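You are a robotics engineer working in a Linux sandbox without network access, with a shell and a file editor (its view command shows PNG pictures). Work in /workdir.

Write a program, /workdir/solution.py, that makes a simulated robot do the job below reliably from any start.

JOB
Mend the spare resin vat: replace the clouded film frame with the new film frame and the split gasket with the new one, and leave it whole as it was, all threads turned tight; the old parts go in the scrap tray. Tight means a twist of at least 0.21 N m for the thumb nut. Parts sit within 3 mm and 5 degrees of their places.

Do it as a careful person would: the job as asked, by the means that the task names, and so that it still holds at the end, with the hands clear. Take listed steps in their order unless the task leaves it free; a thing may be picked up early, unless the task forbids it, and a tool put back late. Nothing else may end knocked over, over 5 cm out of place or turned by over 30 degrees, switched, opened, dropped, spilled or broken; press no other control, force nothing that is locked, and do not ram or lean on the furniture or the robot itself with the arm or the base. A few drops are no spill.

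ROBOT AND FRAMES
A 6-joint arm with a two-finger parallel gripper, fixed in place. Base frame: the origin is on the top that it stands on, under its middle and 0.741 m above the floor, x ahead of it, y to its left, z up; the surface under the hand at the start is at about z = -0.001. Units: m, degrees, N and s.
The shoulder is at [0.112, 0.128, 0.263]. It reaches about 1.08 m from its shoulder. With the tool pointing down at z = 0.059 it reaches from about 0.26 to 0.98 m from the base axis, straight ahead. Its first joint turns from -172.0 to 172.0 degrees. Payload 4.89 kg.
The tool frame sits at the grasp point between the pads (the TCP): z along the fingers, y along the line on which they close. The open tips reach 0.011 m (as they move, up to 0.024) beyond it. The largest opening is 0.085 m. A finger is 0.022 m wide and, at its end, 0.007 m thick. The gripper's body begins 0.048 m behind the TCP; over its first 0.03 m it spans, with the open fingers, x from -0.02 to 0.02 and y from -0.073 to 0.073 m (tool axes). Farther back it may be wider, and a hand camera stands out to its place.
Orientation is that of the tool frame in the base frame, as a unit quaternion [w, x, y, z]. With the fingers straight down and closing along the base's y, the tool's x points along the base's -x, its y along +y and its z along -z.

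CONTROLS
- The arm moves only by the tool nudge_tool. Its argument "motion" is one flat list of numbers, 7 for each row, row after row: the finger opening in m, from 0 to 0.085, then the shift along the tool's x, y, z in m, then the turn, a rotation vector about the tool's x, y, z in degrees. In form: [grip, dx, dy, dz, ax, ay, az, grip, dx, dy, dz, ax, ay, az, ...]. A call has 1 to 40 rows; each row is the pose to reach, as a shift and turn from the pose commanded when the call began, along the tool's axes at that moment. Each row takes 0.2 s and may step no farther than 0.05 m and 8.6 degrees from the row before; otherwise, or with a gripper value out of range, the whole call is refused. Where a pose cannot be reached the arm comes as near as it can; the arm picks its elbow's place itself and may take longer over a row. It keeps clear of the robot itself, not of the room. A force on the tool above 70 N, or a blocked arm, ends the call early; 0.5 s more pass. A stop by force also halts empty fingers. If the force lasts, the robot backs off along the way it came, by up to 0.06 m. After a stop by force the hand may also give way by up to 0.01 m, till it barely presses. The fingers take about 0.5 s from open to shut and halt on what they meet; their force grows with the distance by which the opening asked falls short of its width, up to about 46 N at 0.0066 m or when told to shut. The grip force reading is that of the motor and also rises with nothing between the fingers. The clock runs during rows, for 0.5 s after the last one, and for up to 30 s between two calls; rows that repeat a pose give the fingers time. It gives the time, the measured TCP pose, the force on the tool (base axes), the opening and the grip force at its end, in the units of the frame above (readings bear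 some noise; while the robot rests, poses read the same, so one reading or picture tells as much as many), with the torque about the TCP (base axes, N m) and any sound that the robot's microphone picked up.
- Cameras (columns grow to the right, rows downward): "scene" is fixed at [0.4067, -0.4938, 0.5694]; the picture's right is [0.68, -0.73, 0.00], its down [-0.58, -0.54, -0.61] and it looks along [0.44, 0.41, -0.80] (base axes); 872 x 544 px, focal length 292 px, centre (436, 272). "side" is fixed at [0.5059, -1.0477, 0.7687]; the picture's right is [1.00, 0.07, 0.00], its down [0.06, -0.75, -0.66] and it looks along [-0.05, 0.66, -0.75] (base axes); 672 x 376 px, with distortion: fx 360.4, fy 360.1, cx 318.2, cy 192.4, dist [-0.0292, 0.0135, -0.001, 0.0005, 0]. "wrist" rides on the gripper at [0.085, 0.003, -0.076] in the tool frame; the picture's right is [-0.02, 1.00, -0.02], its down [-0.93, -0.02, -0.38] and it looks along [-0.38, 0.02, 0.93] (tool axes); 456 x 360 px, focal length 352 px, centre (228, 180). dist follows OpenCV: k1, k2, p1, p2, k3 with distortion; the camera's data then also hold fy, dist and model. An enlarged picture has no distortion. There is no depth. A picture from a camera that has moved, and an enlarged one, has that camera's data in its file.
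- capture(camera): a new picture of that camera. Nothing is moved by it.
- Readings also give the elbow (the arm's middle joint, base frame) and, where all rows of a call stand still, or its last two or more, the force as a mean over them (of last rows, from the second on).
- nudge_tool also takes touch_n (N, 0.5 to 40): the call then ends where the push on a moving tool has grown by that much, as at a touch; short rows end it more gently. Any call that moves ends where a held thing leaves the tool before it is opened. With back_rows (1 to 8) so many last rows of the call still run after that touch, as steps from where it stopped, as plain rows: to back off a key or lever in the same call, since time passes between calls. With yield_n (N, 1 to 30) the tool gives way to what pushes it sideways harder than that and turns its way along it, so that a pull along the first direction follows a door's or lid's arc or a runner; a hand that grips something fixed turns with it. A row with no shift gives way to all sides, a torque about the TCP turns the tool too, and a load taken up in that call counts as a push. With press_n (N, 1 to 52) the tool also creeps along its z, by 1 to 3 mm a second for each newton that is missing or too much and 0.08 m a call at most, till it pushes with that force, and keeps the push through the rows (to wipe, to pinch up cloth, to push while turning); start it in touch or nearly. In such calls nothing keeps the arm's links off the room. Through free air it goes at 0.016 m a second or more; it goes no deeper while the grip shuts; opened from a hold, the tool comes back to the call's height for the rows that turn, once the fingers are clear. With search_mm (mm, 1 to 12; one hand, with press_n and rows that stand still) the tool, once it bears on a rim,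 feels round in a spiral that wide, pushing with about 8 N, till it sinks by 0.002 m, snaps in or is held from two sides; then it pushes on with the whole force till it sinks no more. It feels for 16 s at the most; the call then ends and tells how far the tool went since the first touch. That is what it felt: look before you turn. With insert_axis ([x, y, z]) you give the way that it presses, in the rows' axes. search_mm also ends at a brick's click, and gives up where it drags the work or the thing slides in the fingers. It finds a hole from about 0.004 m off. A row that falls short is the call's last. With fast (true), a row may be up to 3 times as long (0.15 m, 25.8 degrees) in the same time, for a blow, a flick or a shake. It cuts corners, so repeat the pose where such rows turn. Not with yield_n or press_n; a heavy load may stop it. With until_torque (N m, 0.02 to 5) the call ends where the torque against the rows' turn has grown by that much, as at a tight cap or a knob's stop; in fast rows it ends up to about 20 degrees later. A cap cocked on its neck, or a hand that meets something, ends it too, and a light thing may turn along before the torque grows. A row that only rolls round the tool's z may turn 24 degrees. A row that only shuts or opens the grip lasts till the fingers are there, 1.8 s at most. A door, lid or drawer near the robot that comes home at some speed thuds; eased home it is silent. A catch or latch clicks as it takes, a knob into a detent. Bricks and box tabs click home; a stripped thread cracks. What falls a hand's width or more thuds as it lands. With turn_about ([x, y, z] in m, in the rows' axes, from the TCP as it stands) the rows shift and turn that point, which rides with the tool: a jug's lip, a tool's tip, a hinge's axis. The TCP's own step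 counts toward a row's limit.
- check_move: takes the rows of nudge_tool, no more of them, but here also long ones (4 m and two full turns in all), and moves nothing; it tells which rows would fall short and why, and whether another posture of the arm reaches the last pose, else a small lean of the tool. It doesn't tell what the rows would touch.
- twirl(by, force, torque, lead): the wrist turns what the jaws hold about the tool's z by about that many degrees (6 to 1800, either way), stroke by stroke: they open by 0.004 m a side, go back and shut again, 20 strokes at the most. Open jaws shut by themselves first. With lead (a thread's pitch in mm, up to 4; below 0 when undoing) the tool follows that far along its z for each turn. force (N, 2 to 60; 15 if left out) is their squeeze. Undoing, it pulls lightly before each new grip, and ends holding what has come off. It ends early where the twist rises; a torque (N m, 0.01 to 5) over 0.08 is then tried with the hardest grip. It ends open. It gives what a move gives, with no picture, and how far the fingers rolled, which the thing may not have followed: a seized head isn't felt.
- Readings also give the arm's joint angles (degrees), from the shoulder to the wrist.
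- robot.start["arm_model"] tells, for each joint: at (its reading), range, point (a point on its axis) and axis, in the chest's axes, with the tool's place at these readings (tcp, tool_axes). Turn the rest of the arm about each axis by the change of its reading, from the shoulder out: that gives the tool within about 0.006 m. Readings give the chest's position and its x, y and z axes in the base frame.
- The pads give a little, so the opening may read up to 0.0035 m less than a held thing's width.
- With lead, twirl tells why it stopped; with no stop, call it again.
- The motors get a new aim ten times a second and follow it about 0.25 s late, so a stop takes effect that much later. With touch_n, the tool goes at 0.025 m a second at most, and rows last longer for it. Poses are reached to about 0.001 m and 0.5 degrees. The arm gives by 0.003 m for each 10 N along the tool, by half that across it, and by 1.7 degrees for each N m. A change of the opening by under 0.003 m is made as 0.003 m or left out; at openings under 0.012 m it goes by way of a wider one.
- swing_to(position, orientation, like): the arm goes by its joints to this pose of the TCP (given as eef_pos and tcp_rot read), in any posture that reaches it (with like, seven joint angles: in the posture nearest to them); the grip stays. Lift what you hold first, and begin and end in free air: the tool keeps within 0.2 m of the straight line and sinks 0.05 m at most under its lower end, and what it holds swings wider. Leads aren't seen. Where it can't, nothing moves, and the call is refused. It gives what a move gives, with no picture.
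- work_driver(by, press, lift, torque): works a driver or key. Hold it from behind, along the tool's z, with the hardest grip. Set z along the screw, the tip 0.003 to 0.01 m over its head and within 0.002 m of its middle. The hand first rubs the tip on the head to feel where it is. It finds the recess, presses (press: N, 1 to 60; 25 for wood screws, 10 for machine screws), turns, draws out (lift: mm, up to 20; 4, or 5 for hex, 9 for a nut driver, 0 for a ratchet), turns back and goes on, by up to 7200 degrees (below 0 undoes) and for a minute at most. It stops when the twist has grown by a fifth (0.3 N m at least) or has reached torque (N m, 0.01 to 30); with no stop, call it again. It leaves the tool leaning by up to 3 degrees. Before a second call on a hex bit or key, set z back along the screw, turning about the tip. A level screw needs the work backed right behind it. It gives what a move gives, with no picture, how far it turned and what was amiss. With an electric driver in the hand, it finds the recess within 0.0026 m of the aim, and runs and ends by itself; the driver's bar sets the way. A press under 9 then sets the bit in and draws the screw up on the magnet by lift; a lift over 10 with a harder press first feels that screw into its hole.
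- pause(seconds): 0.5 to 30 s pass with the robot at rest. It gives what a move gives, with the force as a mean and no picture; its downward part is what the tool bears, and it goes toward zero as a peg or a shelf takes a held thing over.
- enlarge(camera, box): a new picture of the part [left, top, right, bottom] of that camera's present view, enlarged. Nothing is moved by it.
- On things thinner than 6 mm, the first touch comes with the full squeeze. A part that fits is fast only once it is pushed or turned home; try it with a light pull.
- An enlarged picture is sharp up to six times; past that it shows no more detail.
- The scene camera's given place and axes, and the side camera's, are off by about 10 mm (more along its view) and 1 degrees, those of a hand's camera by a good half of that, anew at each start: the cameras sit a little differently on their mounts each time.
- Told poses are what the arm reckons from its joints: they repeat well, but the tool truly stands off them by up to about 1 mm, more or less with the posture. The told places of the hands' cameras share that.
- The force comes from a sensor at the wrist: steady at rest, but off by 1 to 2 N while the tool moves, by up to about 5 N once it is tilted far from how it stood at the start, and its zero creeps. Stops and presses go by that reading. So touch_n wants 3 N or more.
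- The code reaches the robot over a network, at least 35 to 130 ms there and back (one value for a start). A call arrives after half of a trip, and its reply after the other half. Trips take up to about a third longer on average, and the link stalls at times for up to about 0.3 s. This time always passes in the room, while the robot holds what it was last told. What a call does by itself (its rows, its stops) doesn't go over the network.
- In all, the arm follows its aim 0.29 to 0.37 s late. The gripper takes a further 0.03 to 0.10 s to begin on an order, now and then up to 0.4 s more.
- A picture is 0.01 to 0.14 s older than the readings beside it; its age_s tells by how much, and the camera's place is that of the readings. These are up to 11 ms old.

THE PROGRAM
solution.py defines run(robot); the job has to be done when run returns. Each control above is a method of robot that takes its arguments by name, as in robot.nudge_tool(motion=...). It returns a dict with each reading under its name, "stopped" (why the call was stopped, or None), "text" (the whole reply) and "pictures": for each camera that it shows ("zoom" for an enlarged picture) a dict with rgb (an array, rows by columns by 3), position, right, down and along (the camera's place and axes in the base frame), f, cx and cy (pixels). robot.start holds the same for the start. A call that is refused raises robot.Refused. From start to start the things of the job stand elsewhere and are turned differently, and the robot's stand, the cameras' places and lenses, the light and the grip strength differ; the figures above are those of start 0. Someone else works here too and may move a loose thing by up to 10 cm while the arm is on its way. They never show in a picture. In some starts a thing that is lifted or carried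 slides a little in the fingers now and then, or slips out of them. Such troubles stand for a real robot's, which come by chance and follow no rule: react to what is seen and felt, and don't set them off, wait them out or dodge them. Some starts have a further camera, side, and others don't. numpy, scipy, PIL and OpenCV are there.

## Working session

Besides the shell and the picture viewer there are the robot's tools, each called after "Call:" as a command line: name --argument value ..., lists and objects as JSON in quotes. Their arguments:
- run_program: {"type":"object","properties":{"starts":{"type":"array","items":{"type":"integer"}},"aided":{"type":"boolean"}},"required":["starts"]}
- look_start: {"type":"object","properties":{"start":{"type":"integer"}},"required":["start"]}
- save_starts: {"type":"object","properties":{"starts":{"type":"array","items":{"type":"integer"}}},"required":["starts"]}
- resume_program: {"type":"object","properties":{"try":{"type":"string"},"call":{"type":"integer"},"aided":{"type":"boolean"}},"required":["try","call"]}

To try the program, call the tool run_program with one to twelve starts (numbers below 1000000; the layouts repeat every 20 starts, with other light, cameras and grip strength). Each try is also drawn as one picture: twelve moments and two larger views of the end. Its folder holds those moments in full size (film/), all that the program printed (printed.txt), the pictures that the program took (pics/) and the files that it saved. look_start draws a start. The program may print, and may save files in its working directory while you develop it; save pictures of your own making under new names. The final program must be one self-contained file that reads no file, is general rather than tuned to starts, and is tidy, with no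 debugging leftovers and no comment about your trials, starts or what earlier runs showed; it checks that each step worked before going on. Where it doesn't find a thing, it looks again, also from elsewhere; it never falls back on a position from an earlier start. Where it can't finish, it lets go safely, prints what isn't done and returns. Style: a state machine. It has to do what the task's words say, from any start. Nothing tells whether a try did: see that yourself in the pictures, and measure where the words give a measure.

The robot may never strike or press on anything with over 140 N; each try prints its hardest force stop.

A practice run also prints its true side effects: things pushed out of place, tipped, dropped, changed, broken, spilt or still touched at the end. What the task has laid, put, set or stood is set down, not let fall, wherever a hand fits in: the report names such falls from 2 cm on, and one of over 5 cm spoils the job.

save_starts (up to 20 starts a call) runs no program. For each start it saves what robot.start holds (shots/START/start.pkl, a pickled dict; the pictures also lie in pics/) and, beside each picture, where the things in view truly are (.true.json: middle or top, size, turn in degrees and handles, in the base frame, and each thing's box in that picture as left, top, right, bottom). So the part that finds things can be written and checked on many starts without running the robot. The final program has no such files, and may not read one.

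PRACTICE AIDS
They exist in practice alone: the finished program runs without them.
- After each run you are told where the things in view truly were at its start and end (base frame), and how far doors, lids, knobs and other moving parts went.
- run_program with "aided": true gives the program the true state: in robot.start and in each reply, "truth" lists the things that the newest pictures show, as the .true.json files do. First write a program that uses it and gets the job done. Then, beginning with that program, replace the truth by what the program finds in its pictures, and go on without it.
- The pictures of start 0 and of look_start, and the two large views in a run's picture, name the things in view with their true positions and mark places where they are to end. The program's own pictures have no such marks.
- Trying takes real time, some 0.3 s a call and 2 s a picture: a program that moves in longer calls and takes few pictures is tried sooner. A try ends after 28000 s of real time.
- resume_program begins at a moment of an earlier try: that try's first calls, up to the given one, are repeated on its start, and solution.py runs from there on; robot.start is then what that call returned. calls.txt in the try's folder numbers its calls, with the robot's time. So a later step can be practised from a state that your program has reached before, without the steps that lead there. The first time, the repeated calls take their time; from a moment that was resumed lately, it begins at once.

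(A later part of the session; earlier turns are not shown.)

```bash
cd /workdir && ./lf 033_start52 630 1125 | cut -c1-170 | grep -v '\] \. ' | head -120; ./lf 033_start52 648 660 | cut -c1-200
```

```text
[632 821s] lowered thumb nut -4.3
[634 824s] STATE take the body off
[644 836s] found vat body (225.2,502.3,18.7 y76.2 t3.5) 
[646 836s] plan vat body grip (-0.0,-42.0,42.7 y180.0 t0.0) goal (-264.6,457.1,2.9 y76.2 t0.0) strain [0.0, 0.0]
[657 864s] SETBACK take_off there is nothing under the vat body
[657 864s] RECOVER
[660 870s] plan vat body grip (-0.0,-42.0,42.7 y180.0 t0.0) goal (-264.6,267.1,2.9 y76.0 t0.0) strain [0.0, 0.0]
[664 879s] lowered vat body -6.5
[666 882s] STATE take the body off
[666 882s] STATE scrap the split gasket
[676 893s] tray (446.5,762.2,2.9 y37.1 t0.0) None
[683 902s] found split gasket (224.9,502.8,16.3 y76.6 t4.0) 
[685 902s] plan split gasket grip (39.5,56.7,30.6 y180.0 t0.0) goal (484.0,712.5,5.9 y37.1 t0.0) strain [0.0, 0.0]
[694 925s] lowered split gasket -2.7
[702 934s] tray (446.5,762.6,2.9 y37.1 t0.0) None
[702 934s] STATE scrap the clouded frame
[708 941s] tray (446.8,762.7,2.9 y37.1 t0.0) None
[715 951s] found clouded frame (224.4,503.4,14.9 y77.2 t3.6) 
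[717 951s] plan clouded frame grip (-0.0,-56.7,30.6 y180.0 t0.0) goal (409.2,812.4,5.9 y37.1 t0.0) strain [0.0, 0.0]
[726 976s] lowered clouded frame -1.9
[734 984s] tray (447.4,763.2,2.9 y37.3 t0.0) None
[734 984s] STATE free the new parts
[741 995s] found carrier (224.5,502.7,2.8 y77.7 t4.2) 
[743 995s] plan carrier grip (-45.5,50.1,26.5 y180.0 t0.0) goal (350.4,462.1,2.9 y77.2 t0.0) strain [0.0, 0.0]
[773 1042s] found carrier (349.1,462.2,2.9 y78.0 t0.0) 
[802 1071s] found new frame (336.8,338.0,2.9 y75.1 t0.0) 
[802 1071s] SETBACK free_vat the new frame is stuck under the carrier
[802 1071s] RECOVER
[804 1073s] STATE free the new parts
[811 1082s] found carrier (349.1,462.5,2.9 y77.8 t0.0) 
[813 1082s] plan carrier grip (-45.5,50.1,26.5 y180.0 t0.0) goal (230.4,517.1,2.9 y81.0 t0.0) strain [0.0, 0.0]
[820 1096s] SETBACK free_vat stopped in row 9: the held thing left the tool; the commanded pose is now the measured one
[820 1096s] RECOVER
[822 1099s] STATE free the new parts
[843 1131s] found carrier (309.9,480.5,0.2 y77.8 t1.1) 
[845 1131s] plan carrier grip (-45.5,50.1,26.5 y180.0 t0.0) goal (230.4,517.1,2.9 y80.8 t0.0) strain [0.0, 0.0]
[888 1197s] found carrier (228.4,518.8,-0.4 y81.3 t1.8) 
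[895 1209s] found new frame (335.9,338.3,2.9 y75.2 t0.0) 
[895 1209s] STATE fit the new frame
[902 1218s] found carrier (228.4,518.7,-0.8 y81.2 t1.7) 
[909 1230s] found new frame (335.7,337.5,2.9 y75.2 t0.0) 
[911 1230s] plan new frame grip (0.0,56.7,30.6 y0.0 t0.0) goal (228.6,518.5,9.3 y-98.8 t1.7) strain [0.0, 0.0]
[917 1244s] SETBACK put_on stopped in row 17: the held thing left the tool; the commanded pose is now the measured one
[917 1244s] RECOVER
[919 1246s] STATE fit the new frame
[926 1256s] found carrier (228.2,518.9,-0.6 y81.2 t1.8) 
[947 1286s] found new frame (318.8,342.3,-1.0 y75.2 t0.1) 
[949 1286s] plan new frame grip (0.0,-56.7,30.6 y0.0 t0.0) goal (228.4,518.6,9.5 y-98.8 t1.8) strain [0.0, 0.0]
[959 1312s] lowered new frame -0.5
[968 1325s] found new frame (228.7,518.8,10.0 y-98.6 t0.5) 
[968 1325s] STATE fit the new gasket
[975 1334s] found new frame (228.5,518.8,10.0 y-98.6 t0.5) 
[985 1340s] found new gasket (-7.6,352.4,2.9 y60.2 t0.0) 
[987 1340s] plan new gasket grip (-39.5,-56.7,30.6 y180.0 t0.0) goal (228.5,518.5,12.6 y81.2 t1.8) strain [0.0, 0.0]
[999 1361s] lowered new gasket 46.5
[1002 1370s] lowered new gasket 35.2
[1005 1382s] lowered new gasket 7.4
[1014 1395s] found new gasket (229.4,518.6,13.1 y80.9 t0.3) 
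[1014 1395s] STATE fit the body
[1021 1403s] found new gasket (229.4,518.8,13.1 y80.9 t0.3) 
[1100 1423s] found vat body (-265.1,269.0,2.9 y76.3 t0.0) 
[1102 1423s] plan vat body grip (-0.0,-42.0,42.7 y180.0 t0.0) goal (228.5,518.5,15.6 y81.2 t1.8) strain [0.0, 0.0]
[1114 1444s] lowered vat body 47.7
[1117 1458s] lowered vat body 4.5
[648 842s] . n 12 [0.2633, 0.4929, 0.1296] j6 -21.7 F [-0.7, -0.2, 0.6] T [0.02, -0.11, 0.0] w 0.0189 
[649 843s] . n 1 [0.261, 0.4932, 0.0944] j6 -21.5 F [0.1, -0.5, 0.9] T [0.09, 0.01, 0.02] w 0.0189 
[650 845s] . n 8 {'touch_n': 6} [0.2629, 0.4927, 0.064] j6 -21.9 F [-0.2, -0.4, 0.8] T [0.04, -0.05, 0.01] w 0.0189 
[651 846s] . n 1 [0.2634, 0.4927, 0.063] j6 -21.7 F [1.25, 0.02, 0.9] T [-0.01, -0.24, -0.09] w 0.0089 
[652 851s] . n 17 {'touch_n': 10} [0.2594, 0.4938, 0.1289] j6 -21.4 F [-0.7, 0.7, -4.9] T [-0.14, -0.27, -0.01] w 0.0089 
[654 856s] . n 22 [-0.2235, 0.4476, 0.263] j6 31.7 F [0.6, -0.3, -3.7] T [0.0, -0.12, 0.01] w 0.0089 
[655 858s] . n 3 [-0.2232, 0.4476, 0.1266] j6 31.7 F [-0.5, 0.2, -3.3] T [-0.07, -0.23, 0.01] w 0.0089 
[656 863s] . n 22 {'touch_n': 7} [-0.2241, 0.4475, 0.0412] j6 31.8 F [-0.5, 0.6, -3.6] T [-0.13, -0.25, 0.01] w 0.0089 
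[657 864s] . n 1 {'touch_n': 7} [-0.2241, 0.4476, 0.039] j6 31.7 F [-0.4, 0.9, -0.2] T [-0.31, -0.17, 0.02] w 0.0089 
[657 864s] SETBACK take_off there is nothing under the vat body
[657 864s] RECOVER
[658 869s] . n 22 {'touch_n': 10} [-0.2233, 0.4477, 0.1215] j6 31.7 F [-0.7, 0.2, -4.7] T [-0.08, -0.26, -0.01] w 0.0089 
[659 870s] . n 1 {'touch_n': 10} [-0.2231, 0.4477, 0.1253] j6 31.7 F [-0.5, 0.3, -4.6] T [-0.08, -0.23, -0.03] w 0.0089 
[660 870s] plan vat body grip (-0.0,-42.0,42.7 y180.0 t0.0) goal (-264.6,267.1,2.9 y76.0 t0.0) strain [0.0, 0.0]
```

```bash
cd /workdir && ./lf 033_start52 1125 1219 | cut -c1-330
```

```text
[1126 1471s] found vat body (228.3,519.4,14.7 y81.2 t1.7) 
[1126 1471s] STATE tighten the first nut
[1133 1480s] found vat body (228.3,519.4,14.5 y81.2 t1.7) 
[1140 1491s] found thumb nut (279.9,653.4,2.9 y3.6 t0.0) 
[1142 1491s] plan thumb nut grip (-0.0,0.0,29.6 y90.0 t0.0) goal (243.0,608.2,48.0 y81.2 t1.7) strain [0.0, 0.0]
[1144 1493s] . n 1 [0.2803, 0.6538, 0.1135] j6 146.7 F [0.1, -0.3, 0.6] T [0.03, 0.02, -0.01] w 0.0348 
[1145 1494s] . n 2 [0.2798, 0.6537, 0.0625] j6 146.3 F [-0.3, -1.1, -0.1] T [0.13, -0.03, 0.0] w 0.0348 
[1146 1496s] . n 8 {'touch_n': 6} [0.2803, 0.6533, 0.0327] j6 146.3 F [-0.4, 0.1, 0.6] T [0.0, -0.06, 0.0] w 0.0348 
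[1147 1498s] . n 1 [0.2803, 0.6533, 0.0326] j6 146.3 F [-0.5, 0.24, 0.93] T [-0.05, -0.02, 0.01] w 0.0259 
[1148 1502s] . n 21 {'touch_n': 7} [0.28, 0.6528, 0.1131] j6 146.3 F [-0.4, 0.2, -0.5] T [-0.03, -0.06, 0.0] w 0.0259 
[1150 1506s] . n 11 [0.2436, 0.6079, 0.1136] j6 69.3 F [0.0, -0.1, 0.0] T [0.01, 0.01, 0.0] w 0.0259 
[1151 1508s] . n 10 {'touch_n': 4} [0.2437, 0.608, 0.0891] j6 69.3 F [-0.7, 0.2, 1.0] T [0.01, -0.12, 0.01] w 0.0259 TOUCH r9
[1152 1509s] . n 4 {'touch_n': 4} [0.2437, 0.608, 0.0891] j6 69.3 F [-0.6, 0.1, 1.4] T [0.02, -0.1, 0.01] w 0.0259 TOUCH r3
[1152 1509s] lowered thumb nut 4.5
[1153 1513s] . n 3 {'press_n': 4, 'search_mm': 5} [0.2436, 0.6079, 0.089] j6 69.3 F [-0.73, 0.6, 3.78] T [0.06, -0.13, 0.01] w 0.0259 stopped in row 3: it sank and bears again
[1154 1514s] . n 4 {'touch_n': 4} [0.2436, 0.6079, 0.089] j6 69.3 F [-0.5, 0.0, 1.2] T [0.02, -0.12, 0.02] w 0.0259 TOUCH r2
[1155 1515s] . n 4 {'touch_n': 4} [0.2436, 0.6079, 0.089] j6 69.3 F [-0.9, 0.1, 1.1] T [0.02, -0.13, 0.02] w 0.0259 TOUCH r2
[1155 1515s] lowered thumb nut 4.4
[1156 1519s] . n 3 {'press_n': 4, 'search_mm': 5} [0.2436, 0.6079, 0.089] j6 69.3 F [-1.17, -0.1, 4.01] T [0.08, -0.18, 0.04] w 0.0259 stopped in row 3: it sank and bears agai
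[1157 1520s] . n 4 {'touch_n': 4} [0.2436, 0.6079, 0.089] j6 69.3 F [-0.6, -1.4, 0.4] T [0.26, -0.19, 0.04] w 0.0259 TOUCH r2
[1158 1521s] . n 4 {'touch_n': 4} [0.2436, 0.608, 0.0889] j6 69.2 F [-0.6, -0.2, 0.0] T [0.25, -0.21, 0.03] w 0.0259 TOUCH r2
[1158 1521s] lowered thumb nut 4.3
[1158 1521s] SETBACK screw_on the thumb nut does not go into its seat
[1158 1521s] RECOVER
[1159 1522s] . n 7 {'touch_n': 7} [0.2438, 0.6082, 0.0892] j6 69.3 F [-0.9, 0.0, -0.1] T [-0.01, -0.12, 0.0] w 0.0259 TOUCH r3
[1160 1524s] . n 7 {'touch_n': 7} [0.2436, 0.608, 0.1128] j6 69.2 F [-0.5, 0.1, -0.4] T [-0.02, -0.07, -0.01] w 0.0259 
[1161 1524s] plan thumb nut grip (-0.0,0.0,29.6 y90.0 t0.0) goal (125.4,527.1,2.9 y126.2 t0.0) strain [0.0, 0.0]
[1163 1527s] . n 7 [0.1248, 0.5264, 0.1126] j6 32.3 F [0.1, -0.4, 0.1] T [0.06, 0.03, 0.0] w 0.0259 
[1164 1532s] . n 22 {'touch_n': 4} [0.126, 0.5275, 0.0324] j6 32.3 F [-0.3, -0.2, 1.2] T [0.05, -0.09, 0.01] w 0.0259 TOUCH r22
[1164 1532s] lowered thumb nut -0.1
[1165 1534s] . n 1 [0.1259, 0.5275, 0.0324] j6 32.3 F [-0.64, -0.47, 0.47] T [0.06, -0.15, 0.0] w 0.0367 
[1166 1535s] . n 4 [0.1254, 0.5273, 0.1135] j6 32.3 F [-0.1, -0.2, -0.1] T [0.02, -0.02, -0.02] w 0.0367 
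[1166 1535s] STATE tighten the first nut
[1173 1544s] found vat body (228.1,519.1,14.2 y81.4 t1.6) 
[1180 1554s] found thumb nut (125.3,527.9,2.9 y126.2 t0.0) 
[1182 1554s] plan thumb nut grip (-0.0,0.0,29.6 y90.0 t0.0) goal (243.0,608.2,48.0 y81.2 t1.7) strain [0.0, 0.0]
[1184 1556s] . n 1 [0.1252, 0.5275, 0.1135] j6 31.9 F [-0.6, -0.4, 0.7] T [0.06, -0.09, 0.01] w 0.0351 
[1185 1558s] . n 2 [0.1255, 0.5281, 0.0627] j6 32.0 F [-0.6, -0.3, 0.6] T [0.05, -0.1, 0.03] w 0.0351 
[1186 1560s] . n 8 {'touch_n': 6} [0.1258, 0.5286, 0.0322] j6 32.0 F [-0.6, -0.6, 0.7] T [0.1, -0.1, 0.01] w 0.0351 
[1187 1561s] . n 1 [0.1258, 0.5286, 0.0322] j6 32.0 F [-0.56, -0.52, 0.77] T [0.09, -0.06, 0.0] w 0.0259 
[1188 1566s] . n 21 {'touch_n': 7} [0.1253, 0.528, 0.1134] j6 32.0 F [-0.6, -0.3, -0.1] T [0.04, -0.08, -0.01] w 0.0259 
[1190 1568s] . n 7 [0.244, 0.6076, 0.1139] j6 69.4 F [-0.4, -0.2, 0.2] T [0.02, -0.08, -0.01] w 0.0259 
[1191 1571s] . n 10 {'touch_n': 4} [0.2441, 0.6079, 0.0885] j6 69.3 F [0.2, 0.4, 1.3] T [0.03, 0.02, 0.01] w 0.0257 TOUCH r9
[1192 1572s] . n 3 {'touch_n': 4} [0.2441, 0.6079, 0.0885] j6 69.3 F [0.5, 0.2, 1.6] T [0.05, 0.03, 0.02] w 0.0257 TOUCH r3
[1192 1572s] lowered thumb nut 3.9
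[1193 1589s] . n 3 {'press_n': 4, 'search_mm': 5} [0.2424, 0.6036, 0.0881] j6 68.3 F [0.12, 0.42, 3.62] T [-0.07, 0.02, -0.02] w 0.0243 the tool went since the first touch: [-
[1194 1590s] . n 4 {'touch_n': 4} [0.2424, 0.6037, 0.0881] j6 68.3 F [0.0, 0.3, 1.0] T [-0.03, 0.0, -0.02] w 0.0243 TOUCH r2
[1195 1592s] . n 4 {'touch_n': 4} [0.2424, 0.6037, 0.0881] j6 68.3 F [-0.3, -0.2, 1.0] T [-0.01, -0.01, -0.01] w 0.0243 TOUCH r2
[1195 1592s] lowered thumb nut 3.5
[1196 1595s] . n 3 {'press_n': 4, 'search_mm': 5} [0.2424, 0.6037, 0.088] j6 68.1 F [-0.82, -0.29, 4.07] T [0.07, -0.07, 0.03] w 0.0243 stopped in row 3: it sank and bears aga
[1197 1596s] . n 4 {'touch_n': 4} [0.2424, 0.6037, 0.088] j6 68.1 F [-0.3, -0.9, 0.5] T [0.08, -0.04, 0.01] w 0.0243 TOUCH r2
[1198 1598s] . n 4 {'touch_n': 4} [0.2424, 0.6037, 0.088] j6 68.3 F [-0.4, -0.5, 0.8] T [0.03, -0.05, -0.03] w 0.0243 TOUCH r2
[1198 1598s] lowered thumb nut 3.4
[1198 1598s] SETBACK screw_on the thumb nut does not go into its seat
[1198 1598s] RECOVER
[1199 1599s] . n 7 {'touch_n': 7} [0.2423, 0.6037, 0.0881] j6 68.2 F [-1.0, 0.1, -1.4] T [-0.07, -0.04, 0.02] w 0.0243 TOUCH r3
[1200 1600s] . n 7 {'touch_n': 7} [0.2421, 0.6038, 0.0881] j6 68.2 F [0.0, 1.5, -2.3] T [-0.14, 0.02, 0.02] w 0.0243 TOUCH r3
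[1201 1601s] . n 1 {'touch_n': 10} [0.2421, 0.6038, 0.0881] j6 68.2 F [0.0, 1.9, -1.2] T [-0.03, 0.03, 0.01] w 0.0243 
[1201 1601s] SETBACK recover the thumb nut is held fast
[1201 1601s] RECOVER
[1202 1602s] . n 7 {'touch_n': 7} [0.2428, 0.6039, 0.0882] j6 68.3 F [1.2, 1.3, -3.1] T [-0.12, 0.04, -0.02] w 0.0243 TOUCH r3
[1203 1604s] . n 7 {'touch_n': 7} [0.2423, 0.6037, 0.0895] j6 68.3 F [0.5, 2.4, -6.3] T [-0.15, 0.12, 0.0] w 0.0243 TOUCH r4
[1204 1605s] . n 6 {'touch_n': 7} [0.2431, 0.6041, 0.0912] j6 68.3 F [-0.6, 4.5, -5.4] T [-0.15, -0.04, 0.01] w 0.0243 TOUCH r4
[1205 1606s] . n 6 {'touch_n': 7} [0.2431, 0.6038, 0.0918] j6 68.2 F [-0.2, 1.8, -5.4] T [-0.08, -0.02, 0.0] w 0.0243 TOUCH r3
[1206 1607s] . n 1 {'touch_n': 10} [0.243, 0.605, 0.089] j6 68.3 F [1.0, 4.6, -4.3] T [-0.12, -0.11, 0.02] w 0.0243 
[1206 1607s] SETBACK recover the thumb nut is held fast
[1206 1607s] RECOVER
[1207 1609s] . n 7 {'touch_n': 7} [0.2426, 0.6042, 0.0909] j6 68.4 F [-0.5, 1.7, -6.5] T [0.0, -0.08, 0.0] w 0.0243 TOUCH r4
[1208 1610s] . n 6 {'touch_n': 7} [0.2431, 0.6044, 0.0977] j6 68.2 F [1.2, 4.8, -4.7] T [0.01, -0.02, 0.03] w 0.0243 TOUCH r5
[1209 1612s] . n 4 {'touch_n': 7} [0.2429, 0.6048, 0.0973] j6 68.3 F [-0.1, 4.7, -5.1] T [0.02, -0.13, -0.01] w 0.0243 TOUCH r3
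[1210 1613s] . n 3 {'touch_n': 10} [0.2423, 0.6039, 0.0905] j6 68.3 F [0.2, 6.5, -1.8] T [-0.08, -0.11, 0.02] w 0.0243 
[1210 1613s] SETBACK recover the thumb nut is held fast
[1210 1613s] RECOVER
[1211 1614s] . n 7 {'touch_n': 7} [0.2424, 0.6034, 0.0918] j6 68.3 F [-0.6, 5.0, -4.5] T [-0.14, -0.04, -0.01] w 0.0243 TOUCH r4
[1212 1616s] . n 6 {'touch_n': 7} [0.2424, 0.6029, 0.0932] j6 68.3 F [0.3, 2.9, -5.4] T [-0.1, 0.0, 0.01] w 0.0243 TOUCH r4
[1213 1617s] . n 6 {'touch_n': 7} [0.2426, 0.6027, 0.0966] j6 68.2 F [1.1, 4.3, -4.5] T [-0.13, 0.02, 0.02] w 0.0243 TOUCH r4
[1214 1618s] . n 5 {'touch_n': 7} [0.2426, 0.6032, 0.0969] j6 68.4 F [-0.4, 2.9, -5.6] T [-0.06, 0.02, 0.01] w 0.0243 TOUCH r3
[1215 1620s] . n 3 {'touch_n': 10} [0.2433, 0.6046, 0.0915] j6 68.4 F [0.9, 6.2, 1.2] T [0.01, -0.04, -0.01] w 0.0243 
[1215 1620s] SETBACK recover the thumb nut is held fast
[1216 1621s] . n 16 {'touch_n': 4} [0.2433, 0.6046, 0.0915] j6 68.4 F [0.2, 3.9, -1.6] T [0.08, -0.1, -0.01] w 0.0243 TOUCH r2
[1217 1622s] . n 17 {'touch_n': 4} [0.2433, 0.6046, 0.0915] j6 68.4 F [0.1, 4.2, -1.0] T [0.1, -0.15, -0.01] w 0.0243 TOUCH r3
[1217 1622s] lowered thumb nut 59.0
[1218 1624s] . n 1 [0.2433, 0.6046, 0.0915] j6 68.4 F [-0.66, -0.58, 0.76] T [0.07, -0.1, 0.01] w 0.0351 
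[1219 1625s] . n 1 [0.2423, 0.6026, 0.1137] j6 68.4 F [0.0, -0.8, 0.2] T [0.1, -0.01, -0.01] w 0.0351 
```

```bash
cd /workdir && cat tmp/ms.py; ls runs/033_start52/pics | grep png | wc -l; grep -n "capture" runs/033_start52/calls.txt | awk '{print NR, $0}' | sed -n 60,140p | cut -c1-60 | awk '{printf "%s:%s ", $1,$2$3} END {print ""}'; ./lf 033_start52 743 823 | cut -c1-170 | grep -v "0.085"
```

```text
import sys
from PIL import Image
run,cols,*ns=sys.argv[1:]; cols=int(cols)
ims=[Image.open(f'runs/{run}/pics/{n}.png' if '_' in n else f'runs/{run}/pics/{n}_wrist.png').convert('RGB') for n in ns]
w=max(i.width for i in ims);h=max(i.height for i in ims)
M=Image.new('RGB',(w*cols,h*((len(ims)+cols-1)//cols)))
for k,i in enumerate(ims): M.paste(i,(k%cols*w,k//cols*h))
M.save('tmp/m.png')
173
60:380:380440.2 61:383:383442.9 62:387:387449.6 63:390:390452.3 64:394:394459.3 65:397:397461.7 66:401:401468.4 67:427:427517.1 68:430:430519.4 69:434:434526.2 70:437:437528.8 71:441:441535.7 72:464:464569.5 73:467:467572.5 74:471:471579.2 75:474:474584.6 76:477:477588.3 77:508:508638.2 78:511:511640.2 79:515:515647.1 80:518:518649.9 81:522:522656.6 82:525:525659.4 83:529:529666.1 84:532:532668.6 85:536:536675.4 86:560:560712.5 87:563:563715.4 88:567:567722.1 89:570:570724.7 90:574:574731.4 91:597:597763.8 92:600:600766.4 93:604:604773.1 94:607:607775.7 95:611:611782.6 96:637:637826.8 97:640:640829.2 98:644:644836.1 99:673:673889.3 100:676:676892.8 101:679:679895.9 102:683:683902.6 103:699:699930.2 104:702:702933.7 105:705:705937.4 106:708:708941.1 107:711:711944.4 108:715:715951.1 109:731:731981.0 110:734:734984.5 111:737:737988.0 112:741:741994.8 113:769:7691035.3 114:773:7731042.2 115:776:7761045.3 116:780:7801052.1 117:783:7831054.0 118:795:7951061.9 119:798:7981064.3 120:802:8021071.0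 121:807:8071075.4 122:811:8111082.3 123:825:8251102.7 124:829:8291109.4 125:832:8321111.9 126:836:8361118.6 127:839:8391124.6 128:843:8431131.5 129:870:8701168.3 130:874:8741175.2 131:877:8771177.8 132:881:8811184.7 133:884:8841190.6 134:888:8881197.3 135:891:8911202.5 136:895:8951209.2 137:898:8981211.6 138:902:9021218.5 139:905:9051223.6 140:909:9091230.5 
[743 995s] plan carrier grip (-45.5,50.1,26.5 y180.0 t0.0) goal (350.4,462.1,2.9 y77.2 t0.0) strain [0.0, 0.0]
[745 1002s] . n 13 [0.1635, 0.469, 0.1062] j6 -14.4 F [0.0, 0.1, 0.7] T [-0.02, 0.0, -0.01] w 0.0321 
[746 1003s] . n 2 [0.1621, 0.4687, 0.0545] j6 -14.2 F [-0.3, -0.3, 0.2] T [0.03, -0.04, 0.0] w 0.0321 
[747 1005s] . n 8 {'touch_n': 6} [0.1641, 0.4686, 0.0272] j6 -14.2 F [-0.5, -0.4, 0.9] T [0.05, -0.07, 0.0] w 0.0321 TOUCH r8
[748 1007s] . n 1 {'touch_n': 6} [0.1637, 0.4691, 0.0269] j6 -14.7 F [-0.6, -0.1, 0.3] T [0.0, -0.09, -0.01] w 0.0321 TOUCH r1
[749 1008s] . n 1 [0.1639, 0.4694, 0.0277] j6 -15.1 F [0.56, -0.31, 2.64] T [-0.15, -0.39, 0.53] w 0.0232 
[750 1011s] . n 10 [0.1763, 0.4783, 0.0743] j6 -20.1 F [0.2, 1.3, -7.1] T [0.27, -0.09, 0.01] w 0.0232 
[751 1015s] . n 19 [0.3009, 0.4374, 0.0767] j6 -31.8 F [-1.7, 1.0, -8.3] T [0.04, 0.17, 0.18] w 0.0232 
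[752 1016s] . n 1 [0.3006, 0.437, 0.0734] j6 -31.5 F [-3.3, -1.2, -5.6] T [0.15, 0.03, 0.08] w 0.0232 
[753 1017s] . n 1 [0.2995, 0.4364, 0.07] j6 -31.4 F [-1.7, -1.2, -7.0] T [0.17, 0.21, 0.03] w 0.0232 
[754 1018s] . n 1 [0.2991, 0.4357, 0.0665] j6 -31.5 F [-1.6, -1.0, -6.1] T [0.23, 0.02, 0.03] w 0.0232 
[755 1019s] . n 1 [0.2981, 0.435, 0.0624] j6 -31.4 F [-2.9, -1.7, -6.8] T [0.2, 0.07, 0.03] w 0.0235 
[756 1020s] . n 1 [0.2974, 0.4348, 0.0595] j6 -31.1 F [-0.4, 0.7, -5.4] T [-0.03, -0.02, 0.03] w 0.0235 
[757 1021s] . n 1 [0.2968, 0.4337, 0.0558] j6 -31.1 F [-1.6, 0.7, -5.4] T [-0.13, -0.03, 0.13] w 0.0235 
[758 1022s] . n 1 [0.296, 0.4326, 0.0521] j6 -31.0 F [-2.6, 0.0, -4.6] T [-0.09, -0.17, 0.1] w 0.0232 
[759 1023s] . n 1 [0.2948, 0.4326, 0.0491] j6 -30.9 F [-1.5, 1.0, -4.5] T [0.18, -0.11, 0.11] w 0.0232 
[760 1024s] . n 1 [0.2944, 0.4314, 0.0453] j6 -31.1 F [-1.1, -0.5, -5.5] T [0.13, -0.03, 0.0] w 0.0232 
[761 1025s] . n 1 [0.2938, 0.4309, 0.0414] j6 -31.0 F [-0.2, -0.1, -6.1] T [0.08, 0.09, 0.0] w 0.0232 
[762 1026s] . n 1 [0.2931, 0.4301, 0.0382] j6 -30.9 F [1.0, 1.3, -6.2] T [0.18, -0.02, 0.03] w 0.0232 
[763 1027s] . n 1 [0.2921, 0.4289, 0.0344] j6 -30.9 F [-0.2, 0.7, -4.9] T [-0.04, -0.02, 0.11] w 0.0232 
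[764 1028s] . n 1 [0.2912, 0.4288, 0.0315] j6 -30.7 F [0.7, 0.3, -2.0] T [-0.11, -0.27, 0.02] w 0.0232 
[765 1030s] . n 1 [0.2914, 0.4289, 0.0324] j6 -30.7 F [0.27, 0.18, -1.29] T [-0.04, 0.01, -0.02] w 0.034 
[766 1032s] . n 4 [0.2915, 0.4282, 0.1124] j6 -31.2 F [-0.5, 0.1, 0.3] T [-0.03, -0.09, -0.02] w 0.034 
[773 1042s] found carrier (349.1,462.2,2.9 y78.0 t0.0) 
[802 1071s] found new frame (336.8,338.0,2.9 y75.1 t0.0) 
[802 1071s] SETBACK free_vat the new frame is stuck under the carrier
[802 1071s] RECOVER
[804 1073s] STATE free the new parts
[811 1082s] found carrier (349.1,462.5,2.9 y77.8 t0.0) 
[813 1082s] plan carrier grip (-45.5,50.1,26.5 y180.0 t0.0) goal (230.4,517.1,2.9 y81.0 t0.0) strain [0.0, 0.0]
[815 1087s] . n 13 [0.2904, 0.4289, 0.1103] j6 -32.0 F [0.7, -0.2, -0.2] T [0.03, 0.1, 0.0] w 0.0321 
[816 1088s] . n 2 [0.2903, 0.429, 0.0595] j6 -31.9 F [0.2, -0.5, 0.2] T [0.05, 0.03, 0.01] w 0.0321 
[817 1091s] . n 8 {'touch_n': 6} [0.2908, 0.4283, 0.0299] j6 -32.0 F [0.1, -0.9, 0.8] T [0.13, 0.01, 0.0] w 0.0321 
[818 1092s] . n 1 [0.2911, 0.4282, 0.03] j6 -31.6 F [0.8, -0.96, 1.24] T [0.13, -0.06, -0.18] w 0.0232 
[819 1094s] . n 8 [0.3002, 0.4373, 0.0746] j6 -32.5 F [0.4, -0.4, -7.8] T [-0.07, 0.04, -0.17] w 0.0232 
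[820 1096s] . n 19 [0.2487, 0.4613, 0.076] j6 -28.2 F [-0.1, 0.5, 0.3] T [-0.06, -0.01, 0.02] w 0.0 stopped in row 9: the held thing left the tool; the commanded pose is 
[820 1096s] SETBACK free_vat stopped in row 9: the held thing left the tool; the commanded pose is now the measured one
[820 1096s] RECOVER
[821 1098s] . n 1 [0.2484, 0.4614, 0.0758] j6 -28.2 F [0.15, 0.25, -0.01] T [-0.05, 0.0, 0.02] w 0.0108 
[822 1099s] . n 2 [0.2484, 0.4613, 0.1133] j6 -28.2 F [0.0, 0.2, -0.1] T [-0.07, 0.01, 0.0] w 0.0108 
[822 1099s] STATE free the new parts
```

```bash
cd /workdir && ls runs/033_start52/pics | grep png | sort -n | sed -n 112,140p | tr '\n' ' '; python3 tmp/ms.py 033_start52 4 111 112 113 114 119 120 121 122 123 124 127 128
```

```text
786_wrist.png 789_wrist.png 792_wrist.png 797_wrist.png 825_wrist.png 829_wrist.png 832_wrist.png 837_wrist.png 840_wrist.png 852_wrist.png 855_wrist.png 859_wrist.png 864_wrist.png 868_wrist.png 882_wrist.png 887_wrist.png 890_wrist.png 894_wrist.png 897_wrist.png 901_wrist.png 929_wrist.png 933_wrist.png 936_wrist.png 940_wrist.png 943_wrist.png 947_wrist.png 950_wrist.png 954_wrist.png 957_wrist.png Traceback (most recent call last):
  File "/workdir/tmp/ms.py", line 4, in <module>
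    ims=[Image.open(f'runs/{run}/pics/{n}.png' if '_' in n else f'runs/{run}/pics/{n}_wrist.png').convert('RGB') for n in ns]
         ~~~~~~~~~~^^^^^^^^^^^^^^^^^^^^^^^^^^^^^^^^^^^^^^^^^^^^^^^^^^^^^^^^^^^^^^^^^^^^^^^^^^^^^^
    fp = builtins.open(filename, "rb")
FileNotFoundError: [Errno 2] No such file or directory: 'runs/033_start52/pics/112_wrist.png'
```

View /workdir/tmp/m.png

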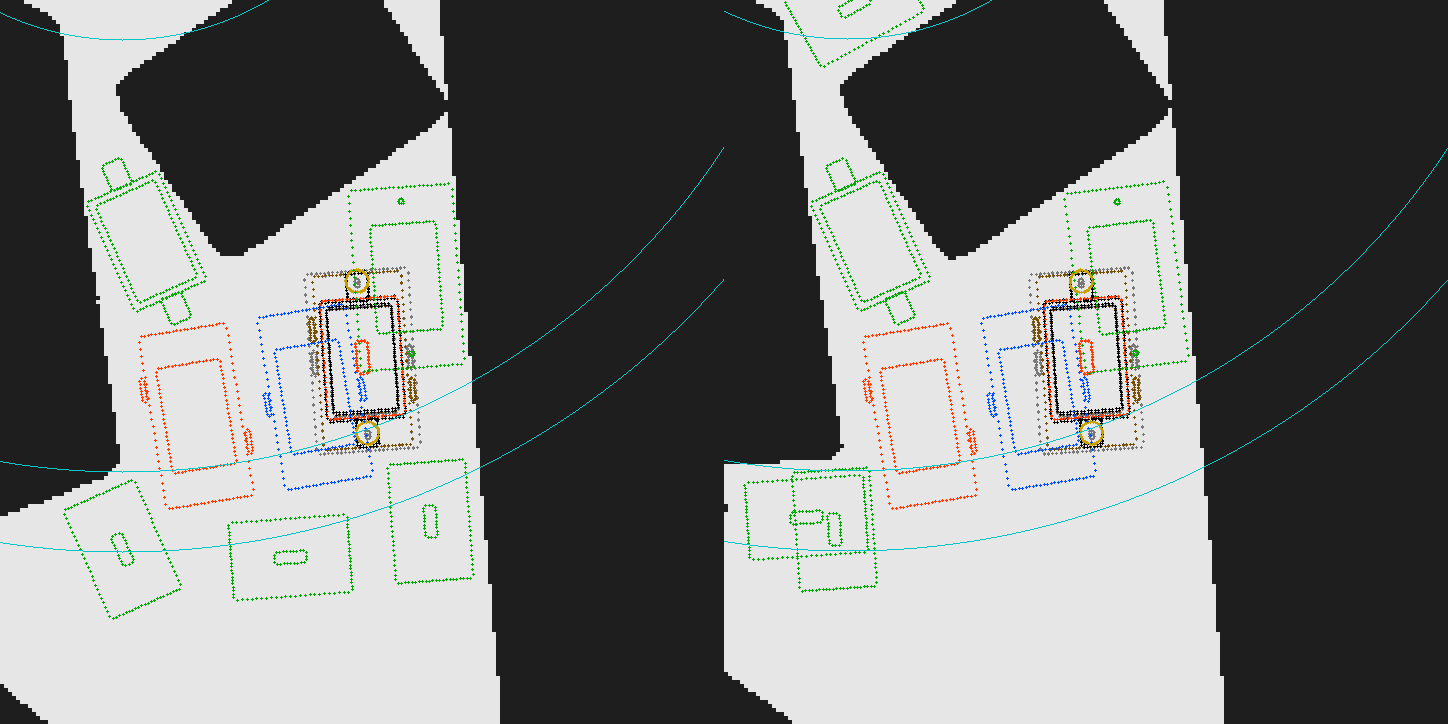

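```bash
cd /workdir && cat > mc.py <<'E'
"""mc.py RUN cols from to [step] -> tmp/m.png : pictures taken between these call numbers"""
import sys,glob,os,re
from PIL import Image,ImageDraw
run,cols,a,b,*st=sys.argv[1:]; cols=int(cols)
calls=[int(l.split(':')[0]) for l in open(f'runs/{run}/calls.txt') if 'capture' in l or 'enlarge' in l]
pics=sorted([p for p in glob.glob(f'runs/{run}/pics/*.png') if not os.path.basename(p).startswith('000')],key=lambda f:int(os.path.basename(f).split('_')[0]))
n=min(len(calls),len(pics)); sel=[(c,p) for c,p in zip(calls[-n:],pics[-n:]) if int(a)<=c<=int(b)][::int(st[0]) if st else 1]
ims=[]
for c,p in sel:
    i=Image.open(p).convert('RGB'); i.thumbnail((456,360)); ImageDraw.Draw(i).text((3,3),str(c)+' '+os.path.basename(p),fill=(255,255,0)); ims.append(i)
w=max(i.width for i in ims);h=max(i.height for i in ims)
M=Image.new('RGB',(w*cols,h*((len(ims)+cols-1)//cols)))
for k,i in enumerate(ims): M.paste(i,(k%cols*w,k//cols*h))
M.save('tmp/m.png'); print(len(ims))
E
python3 mc.py 033_start52 4 735 830
```

```text
Traceback (most recent call last):
  File "/workdir/mc.py", line 5, in <module>
    calls=[int(l.split(':')[0]) for l in open(f'runs/{run}/calls.txt') if 'capture' in l or 'enlarge' in l]
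           ~~~^^^^^^^^^^^^^^^^^
ValueError: invalid literal for int() with base 10: '2 1.7 s capture\n'
```

View /workdir/tmp/m.png

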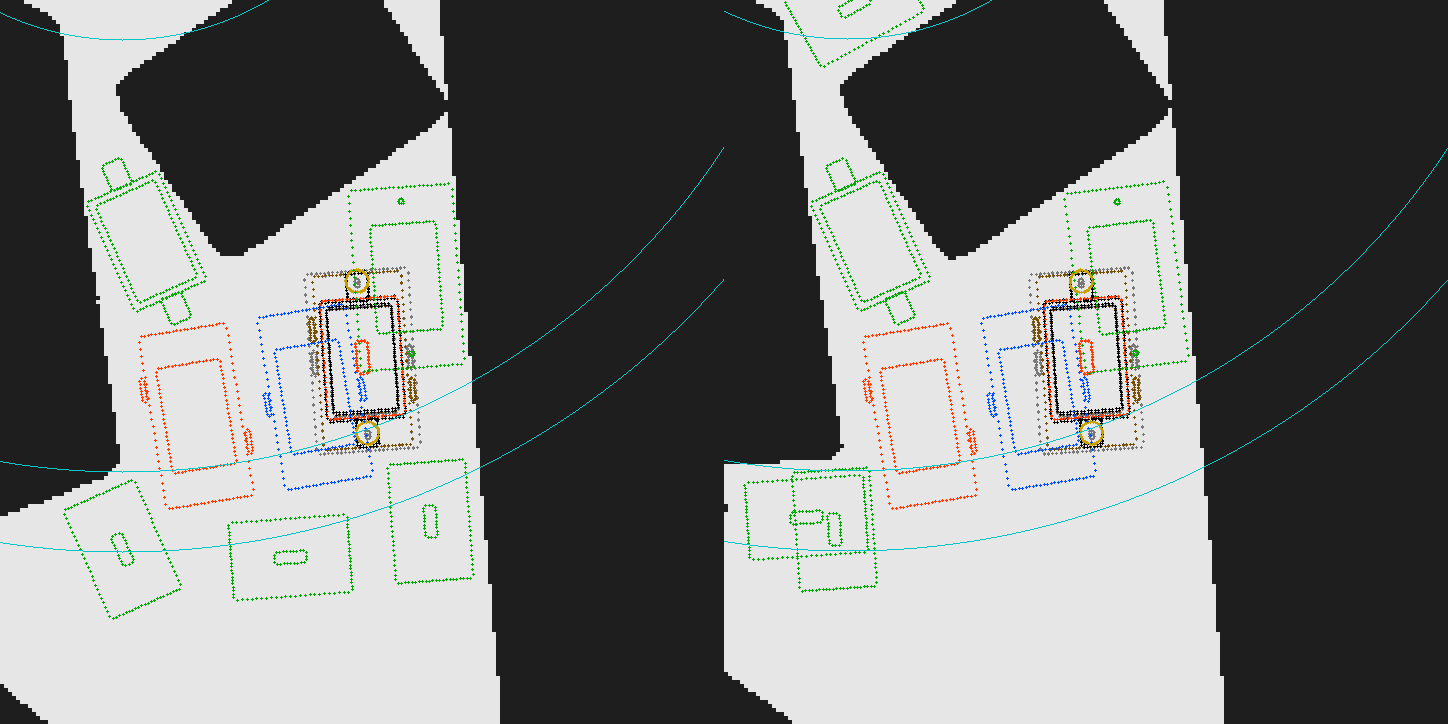

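```bash
cd /workdir && sed -i "s/l.split(':')\[0\]/l.split()[0]/" mc.py && python3 mc.py 033_start52 4 735 830
```

```text
14
```

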